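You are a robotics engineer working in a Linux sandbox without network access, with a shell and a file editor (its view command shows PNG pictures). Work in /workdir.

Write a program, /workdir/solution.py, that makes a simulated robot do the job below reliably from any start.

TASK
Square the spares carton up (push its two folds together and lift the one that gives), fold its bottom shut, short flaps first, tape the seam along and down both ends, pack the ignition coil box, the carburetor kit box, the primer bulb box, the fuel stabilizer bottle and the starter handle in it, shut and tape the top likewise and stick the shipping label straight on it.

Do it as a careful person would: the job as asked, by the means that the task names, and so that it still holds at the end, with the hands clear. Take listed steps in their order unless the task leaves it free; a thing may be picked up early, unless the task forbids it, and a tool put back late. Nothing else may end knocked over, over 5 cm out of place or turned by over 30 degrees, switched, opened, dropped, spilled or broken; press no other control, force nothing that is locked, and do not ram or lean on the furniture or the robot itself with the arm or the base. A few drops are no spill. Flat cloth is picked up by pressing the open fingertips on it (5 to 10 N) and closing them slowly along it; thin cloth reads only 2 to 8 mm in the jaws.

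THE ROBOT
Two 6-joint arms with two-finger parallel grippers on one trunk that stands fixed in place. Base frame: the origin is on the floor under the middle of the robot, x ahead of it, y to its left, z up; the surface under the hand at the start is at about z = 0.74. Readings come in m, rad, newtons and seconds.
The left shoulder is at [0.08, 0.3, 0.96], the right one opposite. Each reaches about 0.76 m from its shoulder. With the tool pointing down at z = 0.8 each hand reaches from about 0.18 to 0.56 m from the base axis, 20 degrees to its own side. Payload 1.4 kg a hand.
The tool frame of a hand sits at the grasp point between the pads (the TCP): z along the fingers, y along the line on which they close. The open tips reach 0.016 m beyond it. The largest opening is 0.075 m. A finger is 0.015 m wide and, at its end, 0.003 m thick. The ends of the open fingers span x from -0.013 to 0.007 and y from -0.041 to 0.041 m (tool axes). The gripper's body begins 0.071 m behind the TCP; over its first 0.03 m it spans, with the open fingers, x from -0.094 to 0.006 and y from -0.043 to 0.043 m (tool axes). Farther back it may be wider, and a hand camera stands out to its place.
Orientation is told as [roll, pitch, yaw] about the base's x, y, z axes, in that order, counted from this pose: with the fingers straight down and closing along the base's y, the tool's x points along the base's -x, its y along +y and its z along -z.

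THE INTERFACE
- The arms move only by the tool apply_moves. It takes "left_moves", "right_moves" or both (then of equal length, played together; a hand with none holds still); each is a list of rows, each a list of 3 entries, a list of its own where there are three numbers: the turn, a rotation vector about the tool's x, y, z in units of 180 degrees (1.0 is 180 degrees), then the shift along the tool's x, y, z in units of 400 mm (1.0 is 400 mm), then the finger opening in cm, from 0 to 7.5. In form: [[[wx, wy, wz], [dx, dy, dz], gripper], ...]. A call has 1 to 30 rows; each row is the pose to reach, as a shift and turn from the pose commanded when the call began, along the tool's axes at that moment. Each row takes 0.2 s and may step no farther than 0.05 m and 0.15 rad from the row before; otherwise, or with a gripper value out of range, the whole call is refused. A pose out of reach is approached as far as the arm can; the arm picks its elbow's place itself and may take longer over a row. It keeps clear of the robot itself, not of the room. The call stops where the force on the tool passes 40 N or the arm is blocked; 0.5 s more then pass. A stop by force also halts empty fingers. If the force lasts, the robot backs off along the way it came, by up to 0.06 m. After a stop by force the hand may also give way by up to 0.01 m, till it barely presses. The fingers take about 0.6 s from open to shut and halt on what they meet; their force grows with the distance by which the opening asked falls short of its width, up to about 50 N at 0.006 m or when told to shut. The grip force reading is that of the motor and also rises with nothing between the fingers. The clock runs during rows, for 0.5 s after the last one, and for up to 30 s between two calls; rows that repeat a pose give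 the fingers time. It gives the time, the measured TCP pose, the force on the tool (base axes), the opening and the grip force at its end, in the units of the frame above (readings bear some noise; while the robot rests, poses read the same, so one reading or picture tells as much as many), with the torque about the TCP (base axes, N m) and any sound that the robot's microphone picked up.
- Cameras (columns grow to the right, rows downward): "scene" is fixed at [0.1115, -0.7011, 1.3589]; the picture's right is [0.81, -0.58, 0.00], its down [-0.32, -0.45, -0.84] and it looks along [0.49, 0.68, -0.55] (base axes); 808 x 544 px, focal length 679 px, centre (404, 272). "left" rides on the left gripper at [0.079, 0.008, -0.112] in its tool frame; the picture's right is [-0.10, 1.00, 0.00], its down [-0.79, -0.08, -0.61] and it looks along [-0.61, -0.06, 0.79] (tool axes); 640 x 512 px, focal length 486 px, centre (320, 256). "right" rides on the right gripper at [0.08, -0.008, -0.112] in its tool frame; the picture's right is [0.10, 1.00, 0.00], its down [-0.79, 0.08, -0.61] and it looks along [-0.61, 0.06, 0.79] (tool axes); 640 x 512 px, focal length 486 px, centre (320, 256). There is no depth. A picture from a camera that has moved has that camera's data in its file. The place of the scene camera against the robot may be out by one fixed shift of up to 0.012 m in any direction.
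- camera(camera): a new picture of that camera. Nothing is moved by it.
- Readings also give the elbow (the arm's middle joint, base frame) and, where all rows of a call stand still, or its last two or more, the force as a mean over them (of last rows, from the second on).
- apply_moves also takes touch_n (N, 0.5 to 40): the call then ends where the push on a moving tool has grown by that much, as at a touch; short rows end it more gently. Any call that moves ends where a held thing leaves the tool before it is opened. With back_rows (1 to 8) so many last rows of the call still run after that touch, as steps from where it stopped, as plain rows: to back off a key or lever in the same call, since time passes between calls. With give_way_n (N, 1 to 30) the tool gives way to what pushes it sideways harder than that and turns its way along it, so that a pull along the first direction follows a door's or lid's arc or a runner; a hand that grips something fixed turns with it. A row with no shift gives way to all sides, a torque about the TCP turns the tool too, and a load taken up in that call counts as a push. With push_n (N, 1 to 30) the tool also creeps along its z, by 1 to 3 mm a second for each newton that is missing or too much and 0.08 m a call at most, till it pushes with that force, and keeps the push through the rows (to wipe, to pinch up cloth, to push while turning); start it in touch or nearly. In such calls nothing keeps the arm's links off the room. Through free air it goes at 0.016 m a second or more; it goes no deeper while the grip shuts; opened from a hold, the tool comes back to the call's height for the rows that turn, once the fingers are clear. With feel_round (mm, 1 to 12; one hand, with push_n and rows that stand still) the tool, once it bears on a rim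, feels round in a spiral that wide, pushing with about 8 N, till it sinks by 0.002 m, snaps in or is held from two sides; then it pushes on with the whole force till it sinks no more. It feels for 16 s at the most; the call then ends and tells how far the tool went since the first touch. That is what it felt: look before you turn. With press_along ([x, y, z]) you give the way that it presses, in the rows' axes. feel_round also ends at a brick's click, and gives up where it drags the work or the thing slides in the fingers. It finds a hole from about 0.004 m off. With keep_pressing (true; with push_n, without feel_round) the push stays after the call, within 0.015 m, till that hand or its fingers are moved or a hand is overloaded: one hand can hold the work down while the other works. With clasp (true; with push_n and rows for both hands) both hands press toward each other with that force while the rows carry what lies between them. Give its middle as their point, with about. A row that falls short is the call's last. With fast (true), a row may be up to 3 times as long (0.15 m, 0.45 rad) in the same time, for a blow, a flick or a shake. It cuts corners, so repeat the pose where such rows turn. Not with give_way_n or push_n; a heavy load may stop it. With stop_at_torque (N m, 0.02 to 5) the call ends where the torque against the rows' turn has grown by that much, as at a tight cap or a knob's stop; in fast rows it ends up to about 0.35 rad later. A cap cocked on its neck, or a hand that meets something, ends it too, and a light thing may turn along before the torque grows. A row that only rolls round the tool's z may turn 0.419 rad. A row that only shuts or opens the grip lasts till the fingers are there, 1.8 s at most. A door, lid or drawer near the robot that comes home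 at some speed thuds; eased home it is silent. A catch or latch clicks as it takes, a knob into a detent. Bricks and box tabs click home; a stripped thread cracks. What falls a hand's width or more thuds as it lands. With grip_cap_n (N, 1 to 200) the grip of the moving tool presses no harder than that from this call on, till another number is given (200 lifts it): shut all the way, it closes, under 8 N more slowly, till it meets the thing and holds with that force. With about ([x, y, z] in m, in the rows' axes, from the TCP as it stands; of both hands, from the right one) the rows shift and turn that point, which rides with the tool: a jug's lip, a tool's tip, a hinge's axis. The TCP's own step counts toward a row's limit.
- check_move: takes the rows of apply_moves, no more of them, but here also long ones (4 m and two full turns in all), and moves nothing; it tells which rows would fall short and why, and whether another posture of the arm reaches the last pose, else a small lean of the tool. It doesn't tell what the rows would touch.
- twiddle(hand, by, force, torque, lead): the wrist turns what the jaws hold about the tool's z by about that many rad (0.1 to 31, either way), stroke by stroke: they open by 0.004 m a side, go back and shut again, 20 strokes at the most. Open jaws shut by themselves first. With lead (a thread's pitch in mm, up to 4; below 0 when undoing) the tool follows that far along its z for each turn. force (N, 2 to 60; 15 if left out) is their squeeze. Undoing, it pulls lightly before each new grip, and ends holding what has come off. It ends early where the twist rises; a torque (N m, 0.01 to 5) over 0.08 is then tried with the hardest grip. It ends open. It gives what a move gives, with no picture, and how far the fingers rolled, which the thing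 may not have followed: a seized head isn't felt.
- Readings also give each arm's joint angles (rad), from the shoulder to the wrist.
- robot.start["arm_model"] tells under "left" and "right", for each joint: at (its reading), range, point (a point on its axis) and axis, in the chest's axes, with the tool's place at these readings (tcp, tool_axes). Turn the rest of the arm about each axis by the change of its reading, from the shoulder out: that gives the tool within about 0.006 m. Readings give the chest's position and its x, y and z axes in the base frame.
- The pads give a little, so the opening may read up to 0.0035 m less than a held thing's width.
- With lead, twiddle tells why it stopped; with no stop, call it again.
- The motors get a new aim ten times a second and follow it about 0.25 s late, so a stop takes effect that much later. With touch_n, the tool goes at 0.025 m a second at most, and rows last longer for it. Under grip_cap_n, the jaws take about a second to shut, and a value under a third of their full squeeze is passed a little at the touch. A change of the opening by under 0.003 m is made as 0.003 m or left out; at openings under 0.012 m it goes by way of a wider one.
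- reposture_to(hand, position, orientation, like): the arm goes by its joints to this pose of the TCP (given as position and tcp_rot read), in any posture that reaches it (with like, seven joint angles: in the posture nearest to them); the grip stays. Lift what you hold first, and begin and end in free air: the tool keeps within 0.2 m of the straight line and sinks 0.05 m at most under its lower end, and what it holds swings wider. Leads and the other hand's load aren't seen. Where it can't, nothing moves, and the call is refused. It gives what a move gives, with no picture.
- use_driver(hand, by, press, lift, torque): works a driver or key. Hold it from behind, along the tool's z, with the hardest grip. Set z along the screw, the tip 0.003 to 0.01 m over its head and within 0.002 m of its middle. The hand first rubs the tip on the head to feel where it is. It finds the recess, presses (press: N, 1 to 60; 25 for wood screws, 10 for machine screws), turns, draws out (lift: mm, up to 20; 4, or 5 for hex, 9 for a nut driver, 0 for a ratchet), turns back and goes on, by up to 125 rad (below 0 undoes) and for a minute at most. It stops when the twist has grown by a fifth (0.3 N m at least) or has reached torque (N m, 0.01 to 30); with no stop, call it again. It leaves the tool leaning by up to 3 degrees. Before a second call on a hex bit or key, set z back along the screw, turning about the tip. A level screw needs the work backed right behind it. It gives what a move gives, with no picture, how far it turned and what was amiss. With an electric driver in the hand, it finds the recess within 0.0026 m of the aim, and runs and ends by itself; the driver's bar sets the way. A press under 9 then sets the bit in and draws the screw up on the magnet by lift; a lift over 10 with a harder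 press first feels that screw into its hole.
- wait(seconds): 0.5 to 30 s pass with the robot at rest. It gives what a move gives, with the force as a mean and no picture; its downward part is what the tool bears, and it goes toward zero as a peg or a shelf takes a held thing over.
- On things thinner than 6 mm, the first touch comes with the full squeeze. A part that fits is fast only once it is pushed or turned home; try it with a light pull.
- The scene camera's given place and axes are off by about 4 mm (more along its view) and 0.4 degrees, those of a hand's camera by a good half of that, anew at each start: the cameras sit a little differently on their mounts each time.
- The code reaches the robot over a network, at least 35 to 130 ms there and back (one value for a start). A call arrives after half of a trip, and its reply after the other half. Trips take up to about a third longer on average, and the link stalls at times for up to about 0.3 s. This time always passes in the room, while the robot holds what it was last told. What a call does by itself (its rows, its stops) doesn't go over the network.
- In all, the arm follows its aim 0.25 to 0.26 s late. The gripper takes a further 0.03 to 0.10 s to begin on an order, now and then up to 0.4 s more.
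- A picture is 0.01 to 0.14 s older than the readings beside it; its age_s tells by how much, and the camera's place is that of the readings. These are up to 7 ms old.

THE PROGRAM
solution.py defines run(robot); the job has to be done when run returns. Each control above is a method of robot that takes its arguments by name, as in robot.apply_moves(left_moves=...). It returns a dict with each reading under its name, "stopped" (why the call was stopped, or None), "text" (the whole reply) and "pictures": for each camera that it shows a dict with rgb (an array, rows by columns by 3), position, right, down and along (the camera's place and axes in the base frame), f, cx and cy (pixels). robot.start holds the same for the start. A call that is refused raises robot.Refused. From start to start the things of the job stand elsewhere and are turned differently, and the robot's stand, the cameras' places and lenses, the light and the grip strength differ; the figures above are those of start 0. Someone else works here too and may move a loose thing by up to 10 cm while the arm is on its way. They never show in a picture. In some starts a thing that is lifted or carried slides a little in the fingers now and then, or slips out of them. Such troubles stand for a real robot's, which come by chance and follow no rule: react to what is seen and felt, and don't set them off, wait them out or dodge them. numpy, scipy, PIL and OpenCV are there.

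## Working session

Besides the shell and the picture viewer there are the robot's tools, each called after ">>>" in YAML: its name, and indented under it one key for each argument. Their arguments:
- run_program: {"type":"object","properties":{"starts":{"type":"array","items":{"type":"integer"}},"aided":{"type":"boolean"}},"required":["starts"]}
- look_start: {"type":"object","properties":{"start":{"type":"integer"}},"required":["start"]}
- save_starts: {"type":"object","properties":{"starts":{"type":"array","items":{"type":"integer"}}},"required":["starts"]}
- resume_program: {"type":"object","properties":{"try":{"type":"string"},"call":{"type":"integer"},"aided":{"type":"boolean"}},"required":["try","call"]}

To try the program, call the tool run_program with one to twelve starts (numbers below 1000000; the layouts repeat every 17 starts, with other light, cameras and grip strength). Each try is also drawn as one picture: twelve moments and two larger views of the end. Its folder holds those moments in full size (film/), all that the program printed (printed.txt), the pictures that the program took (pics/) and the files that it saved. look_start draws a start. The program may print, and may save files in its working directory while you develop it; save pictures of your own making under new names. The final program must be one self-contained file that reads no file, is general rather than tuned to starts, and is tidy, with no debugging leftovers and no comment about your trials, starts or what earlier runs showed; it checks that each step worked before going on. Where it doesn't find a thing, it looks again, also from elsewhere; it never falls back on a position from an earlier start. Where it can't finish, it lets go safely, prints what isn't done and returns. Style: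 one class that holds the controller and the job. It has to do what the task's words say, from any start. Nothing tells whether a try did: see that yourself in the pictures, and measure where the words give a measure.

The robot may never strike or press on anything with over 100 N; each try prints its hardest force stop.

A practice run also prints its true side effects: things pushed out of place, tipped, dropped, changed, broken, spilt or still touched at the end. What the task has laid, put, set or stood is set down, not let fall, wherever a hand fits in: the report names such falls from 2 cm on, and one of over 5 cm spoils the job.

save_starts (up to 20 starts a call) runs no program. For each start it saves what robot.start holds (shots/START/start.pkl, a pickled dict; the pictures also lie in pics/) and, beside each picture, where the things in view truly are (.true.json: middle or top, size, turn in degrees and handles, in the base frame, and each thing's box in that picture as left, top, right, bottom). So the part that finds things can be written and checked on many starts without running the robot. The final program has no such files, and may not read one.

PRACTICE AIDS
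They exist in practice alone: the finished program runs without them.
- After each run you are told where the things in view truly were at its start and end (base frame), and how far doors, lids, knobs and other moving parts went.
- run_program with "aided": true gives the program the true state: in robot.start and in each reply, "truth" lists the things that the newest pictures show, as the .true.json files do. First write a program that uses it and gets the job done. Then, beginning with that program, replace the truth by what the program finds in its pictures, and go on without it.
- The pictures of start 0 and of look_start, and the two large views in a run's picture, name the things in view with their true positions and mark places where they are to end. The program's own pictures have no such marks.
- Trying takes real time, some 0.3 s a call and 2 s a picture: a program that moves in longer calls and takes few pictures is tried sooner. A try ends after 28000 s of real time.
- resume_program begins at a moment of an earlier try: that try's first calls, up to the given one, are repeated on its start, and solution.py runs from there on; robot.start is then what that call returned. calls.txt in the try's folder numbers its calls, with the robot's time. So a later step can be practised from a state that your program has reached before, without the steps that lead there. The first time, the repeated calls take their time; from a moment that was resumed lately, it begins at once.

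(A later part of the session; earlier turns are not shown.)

```bash
cd /workdir && ls && wc -l src/*.py
```

```text
__pycache__
b.sh
b2.sh
dat.py
e1.py
e10.py
e11.py
e12.py
e12b.py
e13.py
e14.py
e14b.py
e15.py
e16.py
e17.py
e18.py
e19.py
e2.py
e20.py
e21.py
e22.py
e23.py
e24.py
e25.py
e26.py
e27.py
e28.py
e29.py
e3.py
e30.py
e31.py
e32.py
e33.py
e34.py
e35.py
e4.py
e40.py
e41.py
e42.py
e43.py
e5.py
e6.py
e7.py
e8.py
e9.py
ed.py
f12.py
fake.py
fk.py
geo.py
kin.py
la.sh
lay.py
lg.sh
lib.py
lt.sh
m.sh
mk.py
mont.py
p1.py
p10.py
p11.py
p12.py
p13.py
p14.py
p15.py
p16.py
p16.sh
p17.py
p18.py
p19.py
p2.py
p20.py
p21.py
p22.py
p23.py
p24.py
p25.py
p26.py
p27.py
p28.py
p29.py
p3.py
p30.py
p31.py
p32.py
p33.py
p34.py
p35.py
p36.py
p37.py
p38.py
p39.py
p4.py
p40.py
p41.py
p42.py
p43.py
p44.py
p45.py
p46.py
p47.py
p48.py
p49.py
p5.py
p50.py
p51.py
p52.py
p53.py
p54.py
p6.py
p7.py
p8.py
p9.py
pics
plot.py
pv.py
q1.py
q2.py
q3.py
rs.sh
runs
shots
solution.py
src
start0
sub.py
t1.py
t2.py
t3.py
t3b.py
t4.py
t5.py
t6.py
tmp
tp.py
v
vis.py
   215 src/a_geo.py
   224 src/b_things.py
   245 src/c_see.py
   383 src/d_move.py
   305 src/e_look.py
   280 src/f_arrange.py
   104 src/f_square.py
   226 src/g_job.py
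   159 src/h_tape.py
   178 src/i_pack.py
    68 src/j_run.py
   114 src/z_dev.py
  2501 total
```

```bash
cd /workdir && cat src/f_arrange.py
```

```text
    # ------------------------------------------------------------ handling things

    def take(self, h, name, grasp):
        """Grips a thing from above and lifts it."""
        ware, expected = WARES[name], jaw_width(name, grasp)
        self.approach(h, name, (grasp[0] + 0.065 * self.things[name].axes[2], grasp[1]), min(7.5, 100 * expected + 2.5))
        p, R = gripping(self.things[name], grasp)
        self.move({h: [(p + 0.024 * UP, R)]}, speed=0.08)
        self.settle(h, within=0.002)
        self.move({h: [(p,)]}, speed=0.04, hold=1)
        self.settle(h, within=0.002, rounds=1)
        self.nudge(h, grip=0, hold=5, strict=False, grip_cap_n=ware.squeeze)
        print("   grip", name[:7], self.reading[h + "_width"], self.reading[h + "_grasp_force"])  #D
        thing, width = self.things[name], self.reading[h + "_width"]
        if not -0.006 < width - expected < 0.004:
            self.move({h: [(p, R), (p, R, min(7.5, 100 * width + 2.5))]}, speed=0.04, hold=3, strict=False)
            self.astray, self.doubts[name] = (name, h), self.doubts[name] + 1
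            if name in SPARES and min(abs(width - ware.size[1:])) < 0.003:
                self.things[name] = lying(name, thing.origin, about(UP, heading(thing.axes[:, 0])) @ about(X, 90 * (thing.axes[2, 2] > 0.5)))
            raise RuntimeError(f"the {name} wasn't gripped as it should be")
        self.homes.setdefault(name, self.things.pop(name))
        self.doubts[name] = 0
        self.hold(h, name, grasp)
        self.nudge(h, 0.01 * UP, speed=0.03)
        self.nudge(h, 0.05 * UP, speed=0.08)
        self.see_held(h)

    def put(self, h, goal, rise=0.06):
        """Sets what a hand holds down from above."""
        hand, name = self.hand[h], self.hand[h].load
        self.travel(h, *gripping(altered(goal, origin=goal.origin + rise * UP), hand.grasp))
        self.see_held(h)
        if rise > 0.06:
            self.check_carton()
        p, R = gripping(goal, hand.grasp)
        for height, speed in ((rise, 0.08), (0.02, 0.08)):
            self.move({h: [(p + height * UP, R)]}, speed=speed)
            self.settle(h, within=0.002)
        self.move({h: [(p + 0.004 * UP,)]}, speed=0.04)
        hand.weight = 0.0
        self.move({h: [(p, R, None, -0.5 * UP)]}, speed=0.03, hold=1)
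        self.rep(h)  #D
        along = level(heading(R[:, 0]))
        self.nudge(h, along * ((p + R @ hand.contact - self.point(h)) @ along), speed=0.03, hold=1)
        self.rep(h)  #D
        opening, out = 100 * jaw_width(name, hand.grasp) + 0.9, 0.03 * unit(UP - R[:, 1] * R[2, 1] * (abs(R[2, 1]) > 0.5))
        self.hold(h)
        del self.homes[name]
        self.things[name] = lying(name, goal.origin, about(UP, heading(goal.axes[:, 0])), lowest(moved(SHAPES[name], goal.origin, goal.axes)))
        self.nudge(h, grip=opening, push=ZERO, hold=3)
        self.move({h: [(p + out,)]}, speed=0.05)
        self.move({h: [(p + out + (rise - 0.03) * UP,)]})

    def plan_move(self, name, goal, rise=0.06, leans=(0,)):
        """Which hand takes a spare to the goal, with which grasp, and how it lands there; None if neither can."""
        spare, thing, plans = SPARES[name], self.things[name], []
        way, end, tilt, ahead, lean, pitch = np.array(list(product(
            (0, 180), (0, 180), (-40, -30, -20, -15, -10, -5, 0, 10, 20, 30, 40), np.unique(np.linspace(*spare.stretch, 5)),
            leans, (0, 7, -7) if len(leans) > 1 else (0,)))).T
        G = about(UP, way) @ about(Y, -tilt) @ about(X, 180)
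        g = np.outer(ahead, X) + max(0.005, spare.size[2] - 0.019) * UP - G @ TIP
        A = goal.axes @ about(X, lean) @ about(Y, pitch) @ about(UP, end)
        o = goal.origin + np.outer(np.abs(A[:, 2, :2]) @ spare.size[:2] / 2, UP)
        boxes, table = self.obstacles(name)[1:], FURNITURE[:1]
        flaps = [(centre, axes, half + 0.015) for centre, axes, half in panels(self.carton)[8:] if rise > 0.06]
        take, put = (thing.origin + g @ thing.axes.T, thing.axes @ G), (o + np.einsum("nij,nj->ni", A, g), A @ G)
        costs = 8 * abs(ahead - np.mean(spare.stretch)) + abs(lean) / 100 + abs(tilt) / 300 + abs(pitch) / 50
        for h in HANDS:
            slack = 0.01 * level(heading(thing.origin - COLUMN * vec(1, SIDE[h], 1)))
            stages = [(put[0] + height * UP, put[1], boxes, table) for height in (0, rise / 3, rise)]
            stages += [(take[0] + shift, take[1], boxes + flaps, table) for shift in (ZERO, 0.065 * UP + slack)]
            k, worth = self.best(h, stages, costs, 100 * spare.width + 0.5)
            if k is not None:
                plans.append(SimpleNamespace(hand=h, grasp=(g[k], G[k]), goal=make_thing(o[k], A[k]), rise=rise, worth=worth))
                print("   move plan", name[:7], h, way[k], end[k], tilt[k], ahead[k], lean[k], pitch[k], round(worth, 2))  #D
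        return max(plans, key=lambda plan: plan.worth, default=None)

    def transfer(self, name, plan):
        self.park(OTHER[plan.hand])
        self.take(plan.hand, name, plan.grasp)
        self.put(plan.hand, plan.goal, plan.rise)

    # ------------------------------------------------------------ making room

    def on_table(self, points):
        """How far inside the table's edge points lie."""
        centre, axes, half = self.table
        return (half[:2] - np.abs((points[..., :2] - centre[:2]) @ axes[:2, :2])).min(-1)

    def fixtures(self):
        """The things on the table that mustn't be pushed."""
        return self.obstacles("carton", *SPARES)[len(FURNITURE):]

    def choose_places(self):
        """Where the carton is to stand: across the robot for most work, and slanted for the long flaps and the tape."""
        def worth(place, usual):
            room = min(box_distance(place.origin, self.fixtures()).min() - 0.175, self.on_table(place.origin) - 0.09, 0)
            return 3 * room - norm(place.origin[:2] - usual)

        def taping_worth(place):
            p, R = zip(*gun_poses(GUN_GRASP, place), *gun_poses(GUN_GRASP, altered(place, origin=place.origin - FLAP * UP)))
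            ease = self.ease("right", np.array(p), np.array(R), 2.2, self.obstacles("carton", "tape gun", *SPARES)).min()
            return worth(place, (0.42, -0.02)) + 0.08 * min(ease, 0.6) - abs(heading(place.axes[:, 0]) - 150) / 1000

        places = [standing(make_carton(vec(x, y, 0), about(UP, 90)))
                  for x, y in product(np.arange(0.37, 0.46, 0.01), np.arange(-0.06, 0.09, 0.02))]
        self.across = max(places, key=lambda place: worth(place, (0.39, 0)))
        self.hold("right", "tape gun", GUN_GRASP)
        self.slanted = max((shifted(place, (0, 0, twist)) for place, twist in product(places, (48, 54, 60))), key=taping_worth)
        self.hold("right")
        print("   places", self.across.origin, self.slanted.origin, heading(self.slanted.axes[:, 0]))  #D

    def work_zone(self):
        """Where no spare should lie: round the places of the carton, and behind them."""
        return [(self.across.origin + 0.2 * X, np.eye(3), vec(0.2, 0.15, 1))] + [
            box for place in (self.across, self.slanted) for box in disc(place.origin, 0.19, 1)]

    def plan_drag(self, name, thing, half, changes, costs):
        """The best way to slide a thing of this half size by one of the changes (x, y, turn), as the changes along it."""
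        grid = np.array(list(product(*[np.linspace(-size, size, int(size / 0.015) + 2) for size in half[:2]], [0])))
        grid, shares = grid @ about(UP, heading(thing.axes[:, 0])).T, np.linspace(0, 1, 13)[:, None]
        detours = np.r_[[ZERO], np.random.default_rng(0).normal(0, vec(0.05, 0.05, 15 * changes[:, 2].any()), (40, 3))]
        loose = self.obstacles(name, "tape gun", "label feeder", "leaflet")[len(FURNITURE):]
        found, least = None, np.inf
        for k in np.argsort(costs):
            if costs[k] < least:
                paths = shares * changes[k] + (1 - np.abs(2 * shares - 1)) * detours[:, None]
                middles = (thing.origin + paths) * vec(1, 1, 0) + (TABLE + 0.008) * UP
                points = middles[:, :, None] + (grid @ about(UP, -paths[..., 2].ravel())).reshape(*paths.shape[:2], -1, 3)
                hard = box_distance(points, self.fixtures()).min((2, 3))
                totals = (costs[k] + norm(detours / vec(0.3, 0.3, 150)) + 0.4 * (box_distance(points, loose).min((1, 2)) < 0.008).sum(1)
                          + 200 * np.maximum(np.minimum(hard[0, 0] - 0.002 + 0.05 * shares.T, 0.02) - hard, 0).max(1)
                          + 100 * np.maximum(0.05 - self.on_table(middles)[:, 4:].min(1), 0))
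                if totals.min() < least:
                    found, least = paths[totals.argmin()], totals.min()
        print("   drag plan", name[:7], found[6], found[-1], round(least, 2))  #D
        return found

    def plan_press(self, name, thing, path, options, above=0.05):
        """The tool poses in which the hands press on a thing along its path, or None. An option is {hand: spot from its middle}."""
        flat, boxes = name == "carton", self.obstacles(name)
        body = panels(thing) if flat else moved(SHAPES[name], thing.origin, thing.axes)
        top, turns = vec(*thing.origin[:2], TABLE + (2.5 * CARD if flat else SPARES[name].size[2])), self.turns[self.turns[:, 2, 2] < -0.4]

        def poses(spot, change, R, rise=0.0):
            return touching(top + vec(*change[:2], rise) + about(UP, change[2]) @ spot, UP, R), R

        def stages_of(option, h):
            stages = []
            for change, rise in [(path[0], above), (path[-1], above)] + [(change, 0) for change in path[::3]]:
                spin = about(UP, change[2])
                stages.append((*poses(option[h], change, turns, rise), boxes, moved(body, top - spin @ top + vec(*change[:2], 0), spin)))
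            return stages, 1 + turns[:, 2, 2]

        found, worth = self.share(options, stages_of)
        print("   press", name[:7], found and {h: turns[k][:, 2].round(1) for h, k in found[1].items()}, round(worth, 2))  #D
        return found and {h: [poses(found[0][h], change, turns[k]) for change in path] for h, k in found[1].items()}

    def drag(self, ways, rise, force):
        """Slides a thing over the table by pressing the fingertips on it; tells whether they have stayed on it."""
        self.move({h: [(way[0][0] + 0.01 * UP, way[0][1])] for h, way in ways.items()}, speed=0.06)
        self.settle(*ways, within=0.002)
        self.move({h: [way[0], (None, None, None, -force * UP)] for h, way in ways.items()}, speed=0.04, hold=2, strict=False)
        self.rep(*ways)  #D
        self.move({h: [(*b, None, force * (0.3 * unit(b[0] - a[0]) - UP)) for a, b in zip(way, way[1:])] for h, way in ways.items()},
                  speed=0.05, hold=1, strict=False)
        self.rep(*ways)  #D
        stayed = all(self.pose(h)[0][2] > way[-1][0][2] - 0.014 for h, way in ways.items())
        self.move({h: [(*self.pose(h), None, ZERO), (self.pose(h)[0] + rise * UP,)] for h in ways}, speed=0.06)
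        return stayed

    def drag_spare(self, name, path):
        old = self.things[name]
        options = [{h: -0.22 * SPARES[name].size[2] * unit(path[1])} for h in HANDS]
        ways = self.plan_press(name, old, path, options) or self.plan_press(name, old, path[:7], options)
        if not ways:
            raise RuntimeError(f"the {name} is out of reach")
        (h, way), = ways.items()
        self.park(OTHER[h])
        if self.doubts.pop(name, 0) > 1:
            self.travel(h, way[0][0] + 0.05 * UP, way[0][1], 0)
        else:
            self.approach(h, name, ((way[0][0] + 0.05 * UP - old.origin) @ old.axes, old.axes.T @ way[0][1]), 0)
        stayed = self.drag({h: [(p + self.things[name].origin - old.origin, R) for p, R in way]}, 0.05, 4.5)
        self.things[name] = shifted(old, path[len(way) - 1 if stayed else 2])
        self.see(name, h)

    def topple(self, name):
        """Lays a spare flat that stands on a narrow side: grips it by its faces and sets it down leaning, so that it tips over."""
        thing, boxes, plans = self.things[name], self.obstacles(name)[1:], []
        top, middle = max(((c[2] + np.abs(R[2]) @ half, c) for c, R, half in moved(SHAPES[name], thing.origin, thing.axes)), key=lambda pair: pair[0])
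        edge = np.cross(thing.axes[:, 2], UP)
        way, tilt = np.array(list(product((0, 180), range(-40, 41, 10)))).T
        R = frame(UP, edge) @ about(UP, way) @ about(Y, -tilt) @ about(X, 180)
        g, G = (vec(*middle[:2], top - 0.017) - R @ TIP - thing.origin) @ thing.axes, thing.axes.T @ R
        for h, spot, lean, twist in product(HANDS, (middle, self.free_spots(name, middle, self.work_zone())[0][0]), (55, -55), (0, 45, -45)):
            goal = lying(name, spot, about(UP, twist) @ about(edge, lean) @ thing.axes)
            stages = [(at.origin + g @ at.axes.T + rise * UP, at.axes @ G, boxes, FURNITURE[:1]) for at in (thing, goal) for rise in (0, 0.065)]
            k, worth = self.best(h, stages, abs(tilt) / 100 + 10 * max(0.08 - box_distance(spot, boxes).min(), 0), 100 * SPARES[name].size[2] + 2)
            if k is not None:
                plans.append(SimpleNamespace(hand=h, grasp=(g[k], G[k]), goal=goal, rise=0.06, worth=worth))
        if not plans:
            raise RuntimeError(f"the {name} can't be laid flat")
        plan = self.good_enough(plans)
        self.transfer(name, plan)
        self.see(name, plan.hand)

    def free_spots(self, name, near, zone):
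        """Handy places for a spare outside the zone, the best first: the place, its bearing from the arm and its cost."""
        side, reach, bearing = np.array(list(product((1, -1), np.arange(0.26, 0.57, 0.05), range(-60, 125, 7)))).T
        spots = np.c_[COLUMN[0] + reach * cos(bearing), side * (COLUMN[1] + reach * sin(bearing)), np.full(len(side), TABLE)]
        room = np.minimum(box_distance(spots, self.obstacles(name)[1:]).min(1), self.on_table(spots) + 0.015)
        costs = (norm(spots - near) + 10 * np.maximum(0.09 - room, 0) + 3 * np.maximum(abs(reach - 0.37) - 0.06, 0)
                 + 0.3 * (side < 0) + (norm(spots - near) < 0.03) + 9 * (room < 0.06))
        inside = box_distance(spots, zone).min(1) < 0.055
        costs = costs + inside * (1 + 2 * norm(spots - spots[np.argmin(costs + 9 * inside)]))
        free = [k for k in np.argsort(costs) if room[k] > 0.06]
        if not free:
            raise RuntimeError(f"there is no room for the {name}")
        return spots[free], (side * bearing)[free], costs[free]

    def bring(self, name, zone):
        """Moves a spare to a handy place outside the zone: carries it where it can be gripped, else drags it.

        One that can't be made out may lean on something; pressed on and dragged, it comes to lie flat."""
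        thing, clear = self.things[name], self.doubts[name] < 2
        if thing.axes[2, 2] < 0.5:
            if clear:
                return self.topple(name)
            thing = self.things[name] = lying(name, thing.origin + thing.axes @ SPARES[name].middle, np.eye(3))
        spots, bearings, costs = self.free_spots(name, thing.origin, zone)
        for (spot, bearing), twist in product(zip(spots[:8], bearings) if clear and self.plan_move(name, thing) else [], (0, 45, -45)):
            plan = self.plan_move(name, make_thing(spot, about(UP, bearing + twist)))
            if plan and plan.worth > 0:
                return self.transfer(name, plan)
        shifts = (spots - thing.origin) * vec(1, 1, 0)
        return self.drag_spare(name, self.plan_drag(name, thing, SPARES[name].size / 2, shifts, 3 * costs + 60 * np.maximum(norm(shifts) - 0.25, 0)))

    def plan_sliding(self, carton, patience, above):
        """The path on which the flat carton goes to where both hands get at its folds, and where the hands may press on it."""
        goals = np.array([(*carton.origin[:2], heading(carton.axes[:, 0])),
                          *product(np.arange(0.33, 0.46, 0.03), np.arange(-0.06, 0.13, 0.03), range(-125, -54, 10))])
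        changes, costs = wrap(goals - goals[0]), np.abs(wrap(goals - vec(0.38, 0, -85))) @ vec(10, 6, 0.02)
        worths = [self.square_worth(shifted(carton, change)) for change in changes]
        path = self.plan_drag("carton", carton, FLAT, changes, costs - (norm(changes) == 0) / patience + np.interp(worths, (-3, 0, 0.6), (30, 2, 0)))
        options = [{h: 0.09 * SIDE[h] * level(90 + twist - path[-1][2] / 2) for h in HANDS} for twist in (0, 25, -25)]
        if not path.any() or self.plan_press("carton", carton, path, options, above):
            return path, options
        return self.plan_drag("carton", carton, FLAT, changes[1:] * vec(1, 1, 0), costs[1:]), [{h: ZERO} for h in HANDS]

    def clear(self, zone):
        """Takes all spares out of a zone."""
        for _ in range(12):
            inside = [name for name in SPARES if box_distance(
                self.things[name].origin + SPARES[name].balls[:, :3] @ self.things[name].axes.T, zone).min() < SPARES[name].size[2] / 2]
            print("   astray", inside)  #D
            if not inside:
                return
            self.bring(min(inside, key=lambda name: norm(self.things[name].origin - COLUMN)), zone)
        raise RuntimeError("the work place couldn't be cleared")

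    def arrange(self):
        """Clears the work place of spares, and slides the flat carton there."""
        for slides in range(5):
            flat, rise = opened(self.carton, 2.0), 0.04 + WIDTH * sin(self.carton.skew)
            path, options = self.plan_sliding(flat, 1 / (1 + slides), rise)
            zone = [(c.origin, about(UP, heading(c.axes[:, 0])), FLAT + 0.01) for c in (shifted(flat, change) for change in path)]
            origin, axes, _ = zone[-1]
            self.clear(zone[2:] * bool(path.any()) + [(origin - 0.025 * axes[:, 0], axes, FLAT + vec(0.03, 0.01, 0)),
                                                      (origin - FLAT[0] * axes[:, 0], axes, vec(0.1, 0.07, 1))] + self.work_zone())
            if not path.any():
                return
            ways = self.plan_press("carton", flat, path, options, rise)
            if ways:
                self.reach({h: [(way[0][0] + rise * UP, way[0][1], 0)] for h, way in ways.items()})
                self.drag(ways, rise, 7)
                self.carton, self.maybe = shifted(self.carton, path[-1]), [shifted(flat, path[-1]), self.carton]
                self.see_carton()
        raise RuntimeError("the flat carton couldn't be slid to the work place")
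```

```bash
cd /workdir && cat src/d_move.py
```

```text
class Packer:
    """The controller of both arms, and the job."""

    def __init__(self, robot):
        self.robot, self.reading = robot, robot.start
        chest, chest_axes = np.array(self.reading["chest position"]), np.array(self.reading["chest axes"])
        self.arm = {h: make_arm(self.reading["arm_model"][h], chest, chest_axes) for h in HANDS}
        self.hand = {h: SimpleNamespace(grip=7.5) for h in HANDS}
        self.turns, self.random, self.failures = tool_turns(), np.random.default_rng(0), 0
        self.things, self.carton, self.maybe, self.scene_error, self.tints = {}, None, [], np.zeros(6), {}
        self.table, self.across, self.slanted, self.pinch = (ZERO, np.eye(3), np.full(3, np.inf)), None, None, None
        self.heard, self.runs, self.empty_grip = "", 0, 0.0
        self.astray, self.doubts, self.homes, self.sealed = None, Counter(), {}, set()
        for h in HANDS:
            (p, R), (eye, axes) = self.read_pose(h), camera_pose(self.reading["pictures"][h])
            self.arm[h].mount = (eye - p) @ R, R.T @ axes
            self.hold(h)
            self.resync(h)

    # ------------------------------------------------------------ where the arms are

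    def angles(self, h):
        return np.array(self.reading[h + "_joint angles"])[JOINTS]

    def read_pose(self, h):
        turned = Rotation.from_euler("xyz", self.reading[h + "_tcp_rot"]).as_matrix()
        return np.array(self.reading[h + "_position"]), turned @ DOWN

    def load_torques(self, h, q, push):
        """The torques about the joints of what the hand carries and of the answer to its push."""
        hand = self.hand[h]
        p, R, P, A = forward(self.arm[h], q)
        return joint_torques(P, A, p + R @ hand.middle, -hand.weight * UP) - joint_torques(P, A, p + R @ hand.contact, push)

    def posture(self, h):
        """The joint angles as they truly are."""
        arm, q = self.arm[h], self.angles(h)
        return q + arm.error[:6] + FLEX * (own_weight(arm, q) + self.load_torques(h, q, self.hand[h].push))[0]

    def pose_at(self, h, q):
        p, R, _, _ = forward(self.arm[h], q)
        return p[0] + self.arm[h].error[6:9], R[0]

    def pose(self, h):
        return self.pose_at(h, self.posture(h))

    def aim(self, h):
        return self.pose_at(h, self.hand[h].q)

    def point(self, h):
        """Where the point that the hand works with is."""
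        p, R = self.pose(h)
        return p + R @ self.hand[h].contact

    def felt(self, h):
        """The force with which the hand pushes, from how far it has stayed behind its aim."""
        hand = self.hand[h]
        p, R, P, A = forward(self.arm[h], hand.q)
        levers = np.cross(A[0], p + R @ hand.contact - P[0]) / (STIFFNESS * FRICTION)[:, None]
        return hand.push + np.linalg.lstsq(levers, (hand.q - self.posture(h)) / FRICTION, rcond=None)[0]

    def solve(self, h, p, R):
        return inverse(self.arm[h], p - self.arm[h].error[6:9], R)

    def resync(self, h):
        hand = self.hand[h]
        hand.push, hand.lag, hand.trim = ZERO, np.zeros(6), np.zeros(6)
        hand.q, hand.command = self.posture(h), self.read_pose(h)

    def aim_here(self, h):
        """Has the motors aim at the pose that the hand has; a call that is cut short leaves their aim unknown."""
        self.resync(h)
        with suppress(self.robot.Refused):
            self.reading = self.robot.reposture_to(hand=h, position=self.reading[h + "_position"],
                                                   orientation=self.reading[h + "_tcp_rot"], like=self.reading[h + "_joint angles"])

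    def hold(self, h, name=None, grasp=None):
        """Notes what a hand holds, and how."""
        hand = self.hand[h]
        hand.load, hand.grasp, hand.weight, hand.middle, hand.contact, hand.held = name, grasp, 0.0, ZERO, TIP, np.zeros((0, 4))
        if name in WARES:
            ware, (place, axes) = WARES[name], grasp
            hand.weight, hand.middle = ware.weight, (ware.middle - place) @ axes
            hand.contact = (ROLLER - place) @ axes if name == "tape gun" else TIP
            hand.held = np.c_[(ware.balls[:, :3] - place) @ axes, ware.balls[:, 3]]

    def held_thing(self, h, grasp=None):
        (p, R), (place, axes) = self.pose(h), grasp or self.hand[h].grasp
        return make_thing(p - R @ axes.T @ place, R @ axes.T)

    def check_holds(self):
        """Notes what has left a hand as lying on the table below it."""
        for h, hand in self.hand.items():
            if hand.load in WARES and self.reading[h + "_width"] < jaw_width(hand.load, hand.grasp) - 0.012:
                name, thing = hand.load, self.held_thing(h)
                self.things[name], self.astray = lying(name, thing.origin, about(UP, heading(thing.axes[:, 0]))), (name, h)
                self.hold(h)
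                raise RuntimeError(f"the {name} has slipped out of the {h} hand")
            if hand.load == "label" and self.reading[h + "_grasp_force"] < 1.12 * self.empty_grip:
                self.hold(h)
                raise RuntimeError("the label isn't between the fingers")

    # ------------------------------------------------------------ moving

    def play(self, rows, strict=False, **options):
        """Runs {hand: (postures, grips, pushes)}, with aims that make up for load, friction and the arms' errors."""
        aims, lags = {}, {}
        for h, (q, grip, push) in rows.items():
            arm, hand = self.arm[h], self.hand[h]
            load, lags[h] = self.load_torques(h, q, push), [hand.lag]
            for step in np.diff(q, axis=0, prepend=[hand.q]):
                lags[h].append(np.clip(lags[h][-1] + step / 0.002, -1, 1))
            motors = (q - arm.error[:6] - FLEX * (own_weight(arm, q) + load) - load / STIFFNESS
                      + FRICTION * lags[h][1:] + hand.trim)
            p, R, _, _ = forward(arm, np.clip(motors, arm.range[:, 0] + 0.01, arm.range[:, 1] - 0.01))
            aims[h] = np.r_[[hand.command[0]], p], np.r_[[hand.command[1]], R]
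        shifts = {h: np.diff(p, axis=0) for h, (p, _) in aims.items()}
        turns = {h: rotvec_of(R[:-1].transpose(0, 2, 1) @ R[1:]) for h, (_, R) in aims.items()}
        parts = np.max([np.maximum(norm(shifts[h]) / 0.048, norm(turns[h]) / 0.145) for h in rows], 0).astype(int) + 1
        index, share = np.repeat(np.arange(len(parts)), parts), np.concatenate([np.arange(1, n + 1) / n for n in parts])
        aims = {h: (p[index] + shifts[h][index] * share[:, None], R[index] @ turn(turns[h][index] * share[:, None]))
                for h, (p, R) in aims.items()}
        first = 0
        while first < len(index):
            steps = {}
            for h, (p, R) in aims.items():
                p0, R0 = self.hand[h].command
                steps[h] = rotvec_of(R0.T @ R[first:first + 30]) / np.pi, (p[first:first + 30] - p0) @ R0 / 0.4
            wide = np.flatnonzero(np.max([norm(w) for w, _ in steps.values()], 0) > 0.9)
            count = wide[0] if len(wide) else min(30, len(index) - first)
            self.reading = self.robot.apply_moves(**options, **{
                h + "_moves": [[w[k].tolist(), d[k].tolist(), float(rows[h][1][index[first + k]])] for k in range(count)]
                for h, (w, d) in steps.items()})
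            self.heard += " ".join(re.findall("heard: .*", self.reading["text"]))
            short = re.search(r"out of reach.*?row (\d+)", self.reading["text"])
            first += int(short[1]) if short else count
            for h, (q, grip, push) in rows.items():
                hand, k = self.hand[h], index[first - 1]
                hand.q, hand.grip, hand.push, hand.lag = q[k], grip[k], push[k], lags[h][k + 1]
                hand.command = aims[h][0][first - 1], aims[h][1][first - 1]
            stopped = self.reading["stopped"]
            reset = [h for h in HANDS if stopped or f"{h} hand out of reach" in self.reading["text"]]
            for h in reset:
                self.aim_here(h)
            self.check_holds()
            if reset and strict:
                raise RuntimeError(stopped or "a hand fell short of its way")
            if reset:
                return False
        return True

    def move(self, ways, speed=0.12, hold=0, strict=True, **options):
        """Moves along straight lines through {hand: [(p, R, grip, push), ...]}; what is left out or None stays."""
        last = {h: (*self.aim(h), self.hand[h].grip, self.hand[h].push) for h in ways}
        rows = {h: [] for h in ways}
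        for i in range(max(len(way) for way in ways.values())):
            ends = {}
            for h, way in ways.items():
                given = (*way[min(i, len(way) - 1)], None, None, None)
                ends[h] = [old if new is None else new for old, new in zip(last[h], given)]
            turns = {h: rotvec_of(last[h][1].T @ ends[h][1]) for h in ways}
            count = 1 + int(max(max(norm(ends[h][0] - last[h][0]) / (0.2 * speed), norm(turns[h]) / min(0.12, 2 * speed),
                                    norm(ends[h][3] - last[h][3]) / 2.5) for h in ways))
            for h, share in product(ways, np.arange(1, count + 1) / count):
                (p0, R0, _, f0), (p1, _, grip, f1) = last[h], ends[h]
                rows[h].append((p0 + (p1 - p0) * share, R0 @ turn(turns[h] * share), grip, f0 + (f1 - f0) * share))
            last = ends
        for h in ways:
            p, R, grip, push = (np.array(part) for part in zip(*rows[h] + rows[h][-1:] * hold))
            q, margin = self.solve(h, p, R)
            if margin.min() < min(-0.04, margin[0] - 0.02):
                raise RuntimeError(f"the {h} hand can't reach where it has to go")
            rows[h] = q, grip, push
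        self.play(rows, strict, **options)

    def settle(self, *hands, within=0.0012, rounds=3):
        """Trims the aims till the hands have come to rest where they should, unless they bear on something."""
        for _ in range(rounds):
            rows = {}
            for h in hands:
                hand, (p, R) = self.hand[h], self.aim(h)
                if norm(self.point(h) - p - R @ hand.contact) > within and norm(vec(*self.reading[h + "_ft_force"])) < 14:
                    miss = hand.q - self.posture(h)
                    hand.trim = hand.trim + np.where(np.abs(miss) > 0.0015, miss, 0)
                    rows[h] = np.array([hand.q] * 2), [hand.grip] * 2, np.array([hand.push] * 2)
            if not rows or not self.play(rows):
                return

    def nudge(self, h, shift=ZERO, grip=None, push=None, **options):
        self.move({h: [(self.aim(h)[0] + shift, None, grip, push)]}, **options)

    def wait(self, seconds):
        self.reading = self.robot.wait(seconds=seconds)

    # ------------------------------------------------------------ keeping clear

    def obstacles(self, *without):
        things = {name: moved(SHAPES[name], thing.origin, thing.axes) for name, thing in self.things.items()}
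        things["carton"] = panels(self.carton) if self.carton else []
        return FURNITURE + [box for name, boxes in things.items() if name not in without for box in boxes]

    def balls(self, h, q=None, grip=None):
        hand = self.hand[h]
        carried = np.r_[hand_balls(SIDE[h], hand.grip if grip is None else grip), hand.held]
        return arm_balls(self.arm[h], hand.q if q is None else q, carried)

    @staticmethod
    def gaps(balls, boxes, other=None):
        """How far each ball (n, m) is from the boxes and from the other arm's balls."""
        centres, radii = balls
        low, high = centres.min((0, 1)) - 0.09, centres.max((0, 1)) + 0.09
        near = [b for b in boxes if (np.abs(b[0] - (low + high) / 2) < (high - low) / 2 + np.abs(b[1]) @ b[2]).all()]
        gap = box_distance(centres, near).min(-1) if near else np.full(centres.shape[:2], 0.1)
        if other is not None:
            there, sizes = other[0][0], other[1]
            square = (centres ** 2).sum(-1)[..., None] - 2 * centres @ there.T + (there ** 2).sum(-1)
            gap = np.minimum(gap, (np.sqrt(np.maximum(square, 0)) - sizes).min(-1) - 0.008)
        hand = centres[:, :-ARM_BALLS]
        columns = np.hypot(hand[..., 0] - COLUMN[0], np.abs(hand[..., 1]) - COLUMN[1]) - 0.075
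        gap[:, :-ARM_BALLS] = np.minimum(gap[:, :-ARM_BALLS], columns + np.maximum(hand[..., 2] - 1.05, 0))
        return gap - radii

    def ease(self, h, p, R, grip, boxes, touched=(), other=None):
        """Rates tool poses: 1 and more is at ease, under 0 is out of reach or in the way of something.

        The fingertips may touch the boxes named so, and the rest of the hand needs less room the nearer it is to them."""
        q, margin = self.solve(h, p, R)
        rating = (margin - 0.02) / 0.12
        for chunk in np.array_split(np.flatnonzero(rating > 0), 1 + (rating > 0).sum() // 200):
            if len(chunk):
                balls = self.balls(h, q[chunk], grip)
                away = norm(balls[0][0][:, None] - balls[0][0][:4]).min(1)
                need = np.minimum(0.002 + 0.2 * away, 0.015)
                room = np.minimum(self.gaps(balls, boxes, other) / np.maximum(need, 0.006),
                                  np.where(away > 0, (self.gaps(balls, touched) + 0.001) / need, 9))
                rating[chunk] = np.minimum(rating[chunk], room.min(1))
        return rating

    def best(self, h, stages, costs, grip=0):
        """The best candidate and its worth. A stage: the candidates' poses, the boxes to avoid and to touch, other balls."""
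        rating, costs = np.full(len(costs), 1.3), costs + 0.15 * min(self.failures, 4) * self.random.random(len(costs))
        for p, R, *_ in stages:
            rating = np.minimum(rating, (self.solve(h, p, R)[1] - 0.02) / 0.12)
        order = np.argsort(costs - rating)
        order = order[rating[order] > 0]
        found, worth = None, -np.inf
        for first in range(0, len(order), 150):
            keep = order[first:first + 150]
            for p, R, *around in stages:
                keep = keep[(rating[keep] > 0) & (rating[keep] - costs[keep] > worth)]
                if len(keep):
                    rating[keep] = np.minimum(rating[keep], self.ease(h, p[keep], R[keep], grip, *around))
            for k in keep[rating[keep] > 0]:
                if rating[k] - costs[k] > worth:
                    found, worth = k, rating[k] - costs[k]
        return found, worth

    def share(self, options, stages_of):
        """The best of several options {hand: its part in a job}, with each hand's candidate, and its worth."""
        found, worth = None, -np.inf
        for option in options:
            alone = {h: self.best(h, *stages_of(option, h)) for h in option}
            first = min(option, key=lambda h: alone[h][1])
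            picks, least = {first: alone[first][0]}, alone[first][1]
            if least > worth and OTHER[first] in option:
                k, (stages, costs) = picks[first], stages_of(option, OTHER[first])
                others = [self.balls(first, self.solve(first, p[k], R[k])[0], 0) for p, R, *_ in stages_of(option, first)[0]]
                picks[OTHER[first]], second = self.best(OTHER[first], [(*s, other) for s, other in zip(stages, others)], costs)
                least = min(least, second)
            if least > worth:
                found, worth = (option, picks), least
        return found, worth

    def route(self, h, goal, grip, without=()):
        """Postures that lead to the goal posture clear of everything, or None. What the hand holds is carried low."""
        arm, start, boxes, other = self.arm[h], self.hand[h].q, self.obstacles(*without), self.balls(OTHER[h])
        grip = max(grip, self.hand[h].grip)
        ends = self.balls(h, np.array([start, goal]), grip)
        end_gaps = self.gaps(ends, boxes, other)

        def line(a, b):
            return np.linspace(a, b, int(np.abs(b - a).max() / 0.04) + 2)[1:]

        def margins(q):
            return inverse(arm, *forward(arm, q)[:2])[1]

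        def clear(q, room=0.022):
            balls = self.balls(h, q, grip)
            need = np.min([gap - 0.002 + 0.15 * norm(balls[0] - at) for at, gap in zip(ends[0], end_gaps)], 0)
            return (self.gaps(balls, boxes, other) > np.minimum(need, room)).all(1) & (margins(q) > min(0.08, least) - 0.01)

        def backed_off(q):
            p, R = self.pose_at(h, q)
            shifts = [d * way for d in (0.04, 0.08, 0.12, 0.16) for way in (UP, -R[:, 2], unit(UP - R[:, 2]))]
            near, margin = self.solve(h, p + np.array(shifts), np.array([R] * len(shifts)))
            return [q, *near[margin > 0.02]]

        def stations(count):
            """Postures with room to spare round the straight way, half of them not far over the table."""
            shares = np.clip(self.random.uniform(-0.3, 1.3, (2 * count, 1)), 0, 1)
            q = start + (goal - start) * shares + self.random.normal(0, 0.55 * self.random.random((2 * count, 1)), (2 * count, 6))
            p, R, _, _ = forward(arm, q[count:])
            q[count:] = inverse(arm, np.c_[p[:, :2], self.random.uniform(0.85, 1.15, count)], R)[0]
            q = np.clip(q, arm.range[:, 0] + 0.05, arm.range[:, 1] - 0.05)
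            return [posture for part in np.array_split(q, count // 100) for posture in part[clear(part, 0.035)]]

        def search(nodes):
            lengths = (np.abs(nodes[:, None] - nodes) * vec(2, 2, 1.5, 1, 1, 0.8)).max(2)
            high = 5 * np.maximum(forward(arm, nodes)[0][:, 2] - 0.95, 0) * bool(self.hand[h].load)
            linked = lengths <= np.sort(lengths)[:, :30].max(1, keepdims=True)
            costs, tried = csr_matrix((linked | linked.T) * (lengths + 0.1) * (1 + high + high[:, None])), set()
            for _ in range(400):
                onward, way = dijkstra(costs, indices=1, return_predecessors=True)[1], [0]
                while way[-1] not in (1, -9999):
                    way.append(onward[way[-1]])
                if way[-1] != 1:
                    return None
                for a, b in set(zip(way, way[1:])) - tried:
                    tried.add((a, b))
                    if not clear(line(nodes[a], nodes[b])).all():
                        costs[a, b] = costs[b, a] = np.inf
                        way = []
                if way:
                    return np.concatenate([line(nodes[a], nodes[b]) for a, b in zip(way, way[1:])])
            return None

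        least = margins(np.array([start, goal])).min()
        if clear(line(start, goal)).all():
            return line(start, goal)
        for count in (300, 700):
            way = search(np.array([start, goal, *backed_off(start)[1:], *backed_off(goal)[1:], *stations(count)]))
            if way is not None:
                return way
        return None

    def travel(self, h, p, R, grip=None, without=()):
        """Takes a hand to a pose through free air."""
        hand = self.hand[h]
        grip = hand.grip if grip is None else grip
        goal, margin = self.solve(h, p, R)
        for _ in range(3 if margin[0] > -0.02 else 0):
            way = self.route(h, goal[0], grip, without)
            if way is None:
                self.back_off(h)
                continue
            way = np.r_[[hand.q], way]
            places, axes, _, _ = forward(self.arm[h], way)
            steps = np.max([norm(np.diff(places, axis=0)) / 0.045, np.abs(np.diff(way, axis=0)).max(1) / 0.14,
                            norm(rotvec_of(axes[:-1].transpose(0, 2, 1) @ axes[1:])) / 0.135], 0)
            run = np.r_[0, np.cumsum(steps + 1e-9)]
            at = np.r_[np.linspace(0, max(run[-1] - 0.4, 0), int(run[-1]) + 2)[1:], run[-1]]
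            q = np.stack([np.interp(at, run, joint) for joint in way.T], 1)
            hand.trim = np.zeros(6)
            if self.play({h: (q, [grip] * len(q), np.zeros((len(q), 3)))}):
                return
        raise RuntimeError(f"the {h} hand found no free way")

    def reach(self, ways):
        """Takes the hands to the beginnings of their ways on the carton, in whichever order works."""
        for first in sorted(ways, key=lambda h: norm(self.aim(OTHER[h])[0] - ways[h][0][0]), reverse=True):
            if len(ways) > 1 and self.route(first, self.solve(first, *ways[first][0][:2])[0][0], ways[first][0][2]) is not None:
                break
        else:
            self.park(OTHER[first])
        for h in sorted(ways, key=lambda h: h != first):
            self.travel(h, *ways[h][0][:3])
        self.check_carton()

    def back_off(self, h):
        """Takes a hand's push off, and the hand a little way back from what it touches."""
        (p, R), ways = self.pose(h), unit(np.delete(CUBE, 13, 0))
        worth = ways @ unit(UP - R[:, 2] - unit(self.hand[h].push))
        for distance in (0.01, 0.02, 0.04):
            q, margin = self.solve(h, p + distance * ways, np.array([R] * len(ways)))
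            gaps = self.gaps(self.balls(h, q), self.obstacles(), self.balls(OTHER[h])).min(1)
            worth = worth + 40 * np.minimum(gaps, 0.015) + 20 * np.minimum(margin, 0)
        self.move({h: [(p, R, None, ZERO), (p + 0.04 * ways[worth.argmax()],)]}, speed=0.05, strict=False)

    def park(self, h):
        out = 35 * SIDE[h]
        self.travel(h, COLUMN * vec(1, SIDE[h], 1) + 0.25 * level(out) + 1.05 * UP, about(UP, out) @ about(Y, -25) @ DOWN)
```

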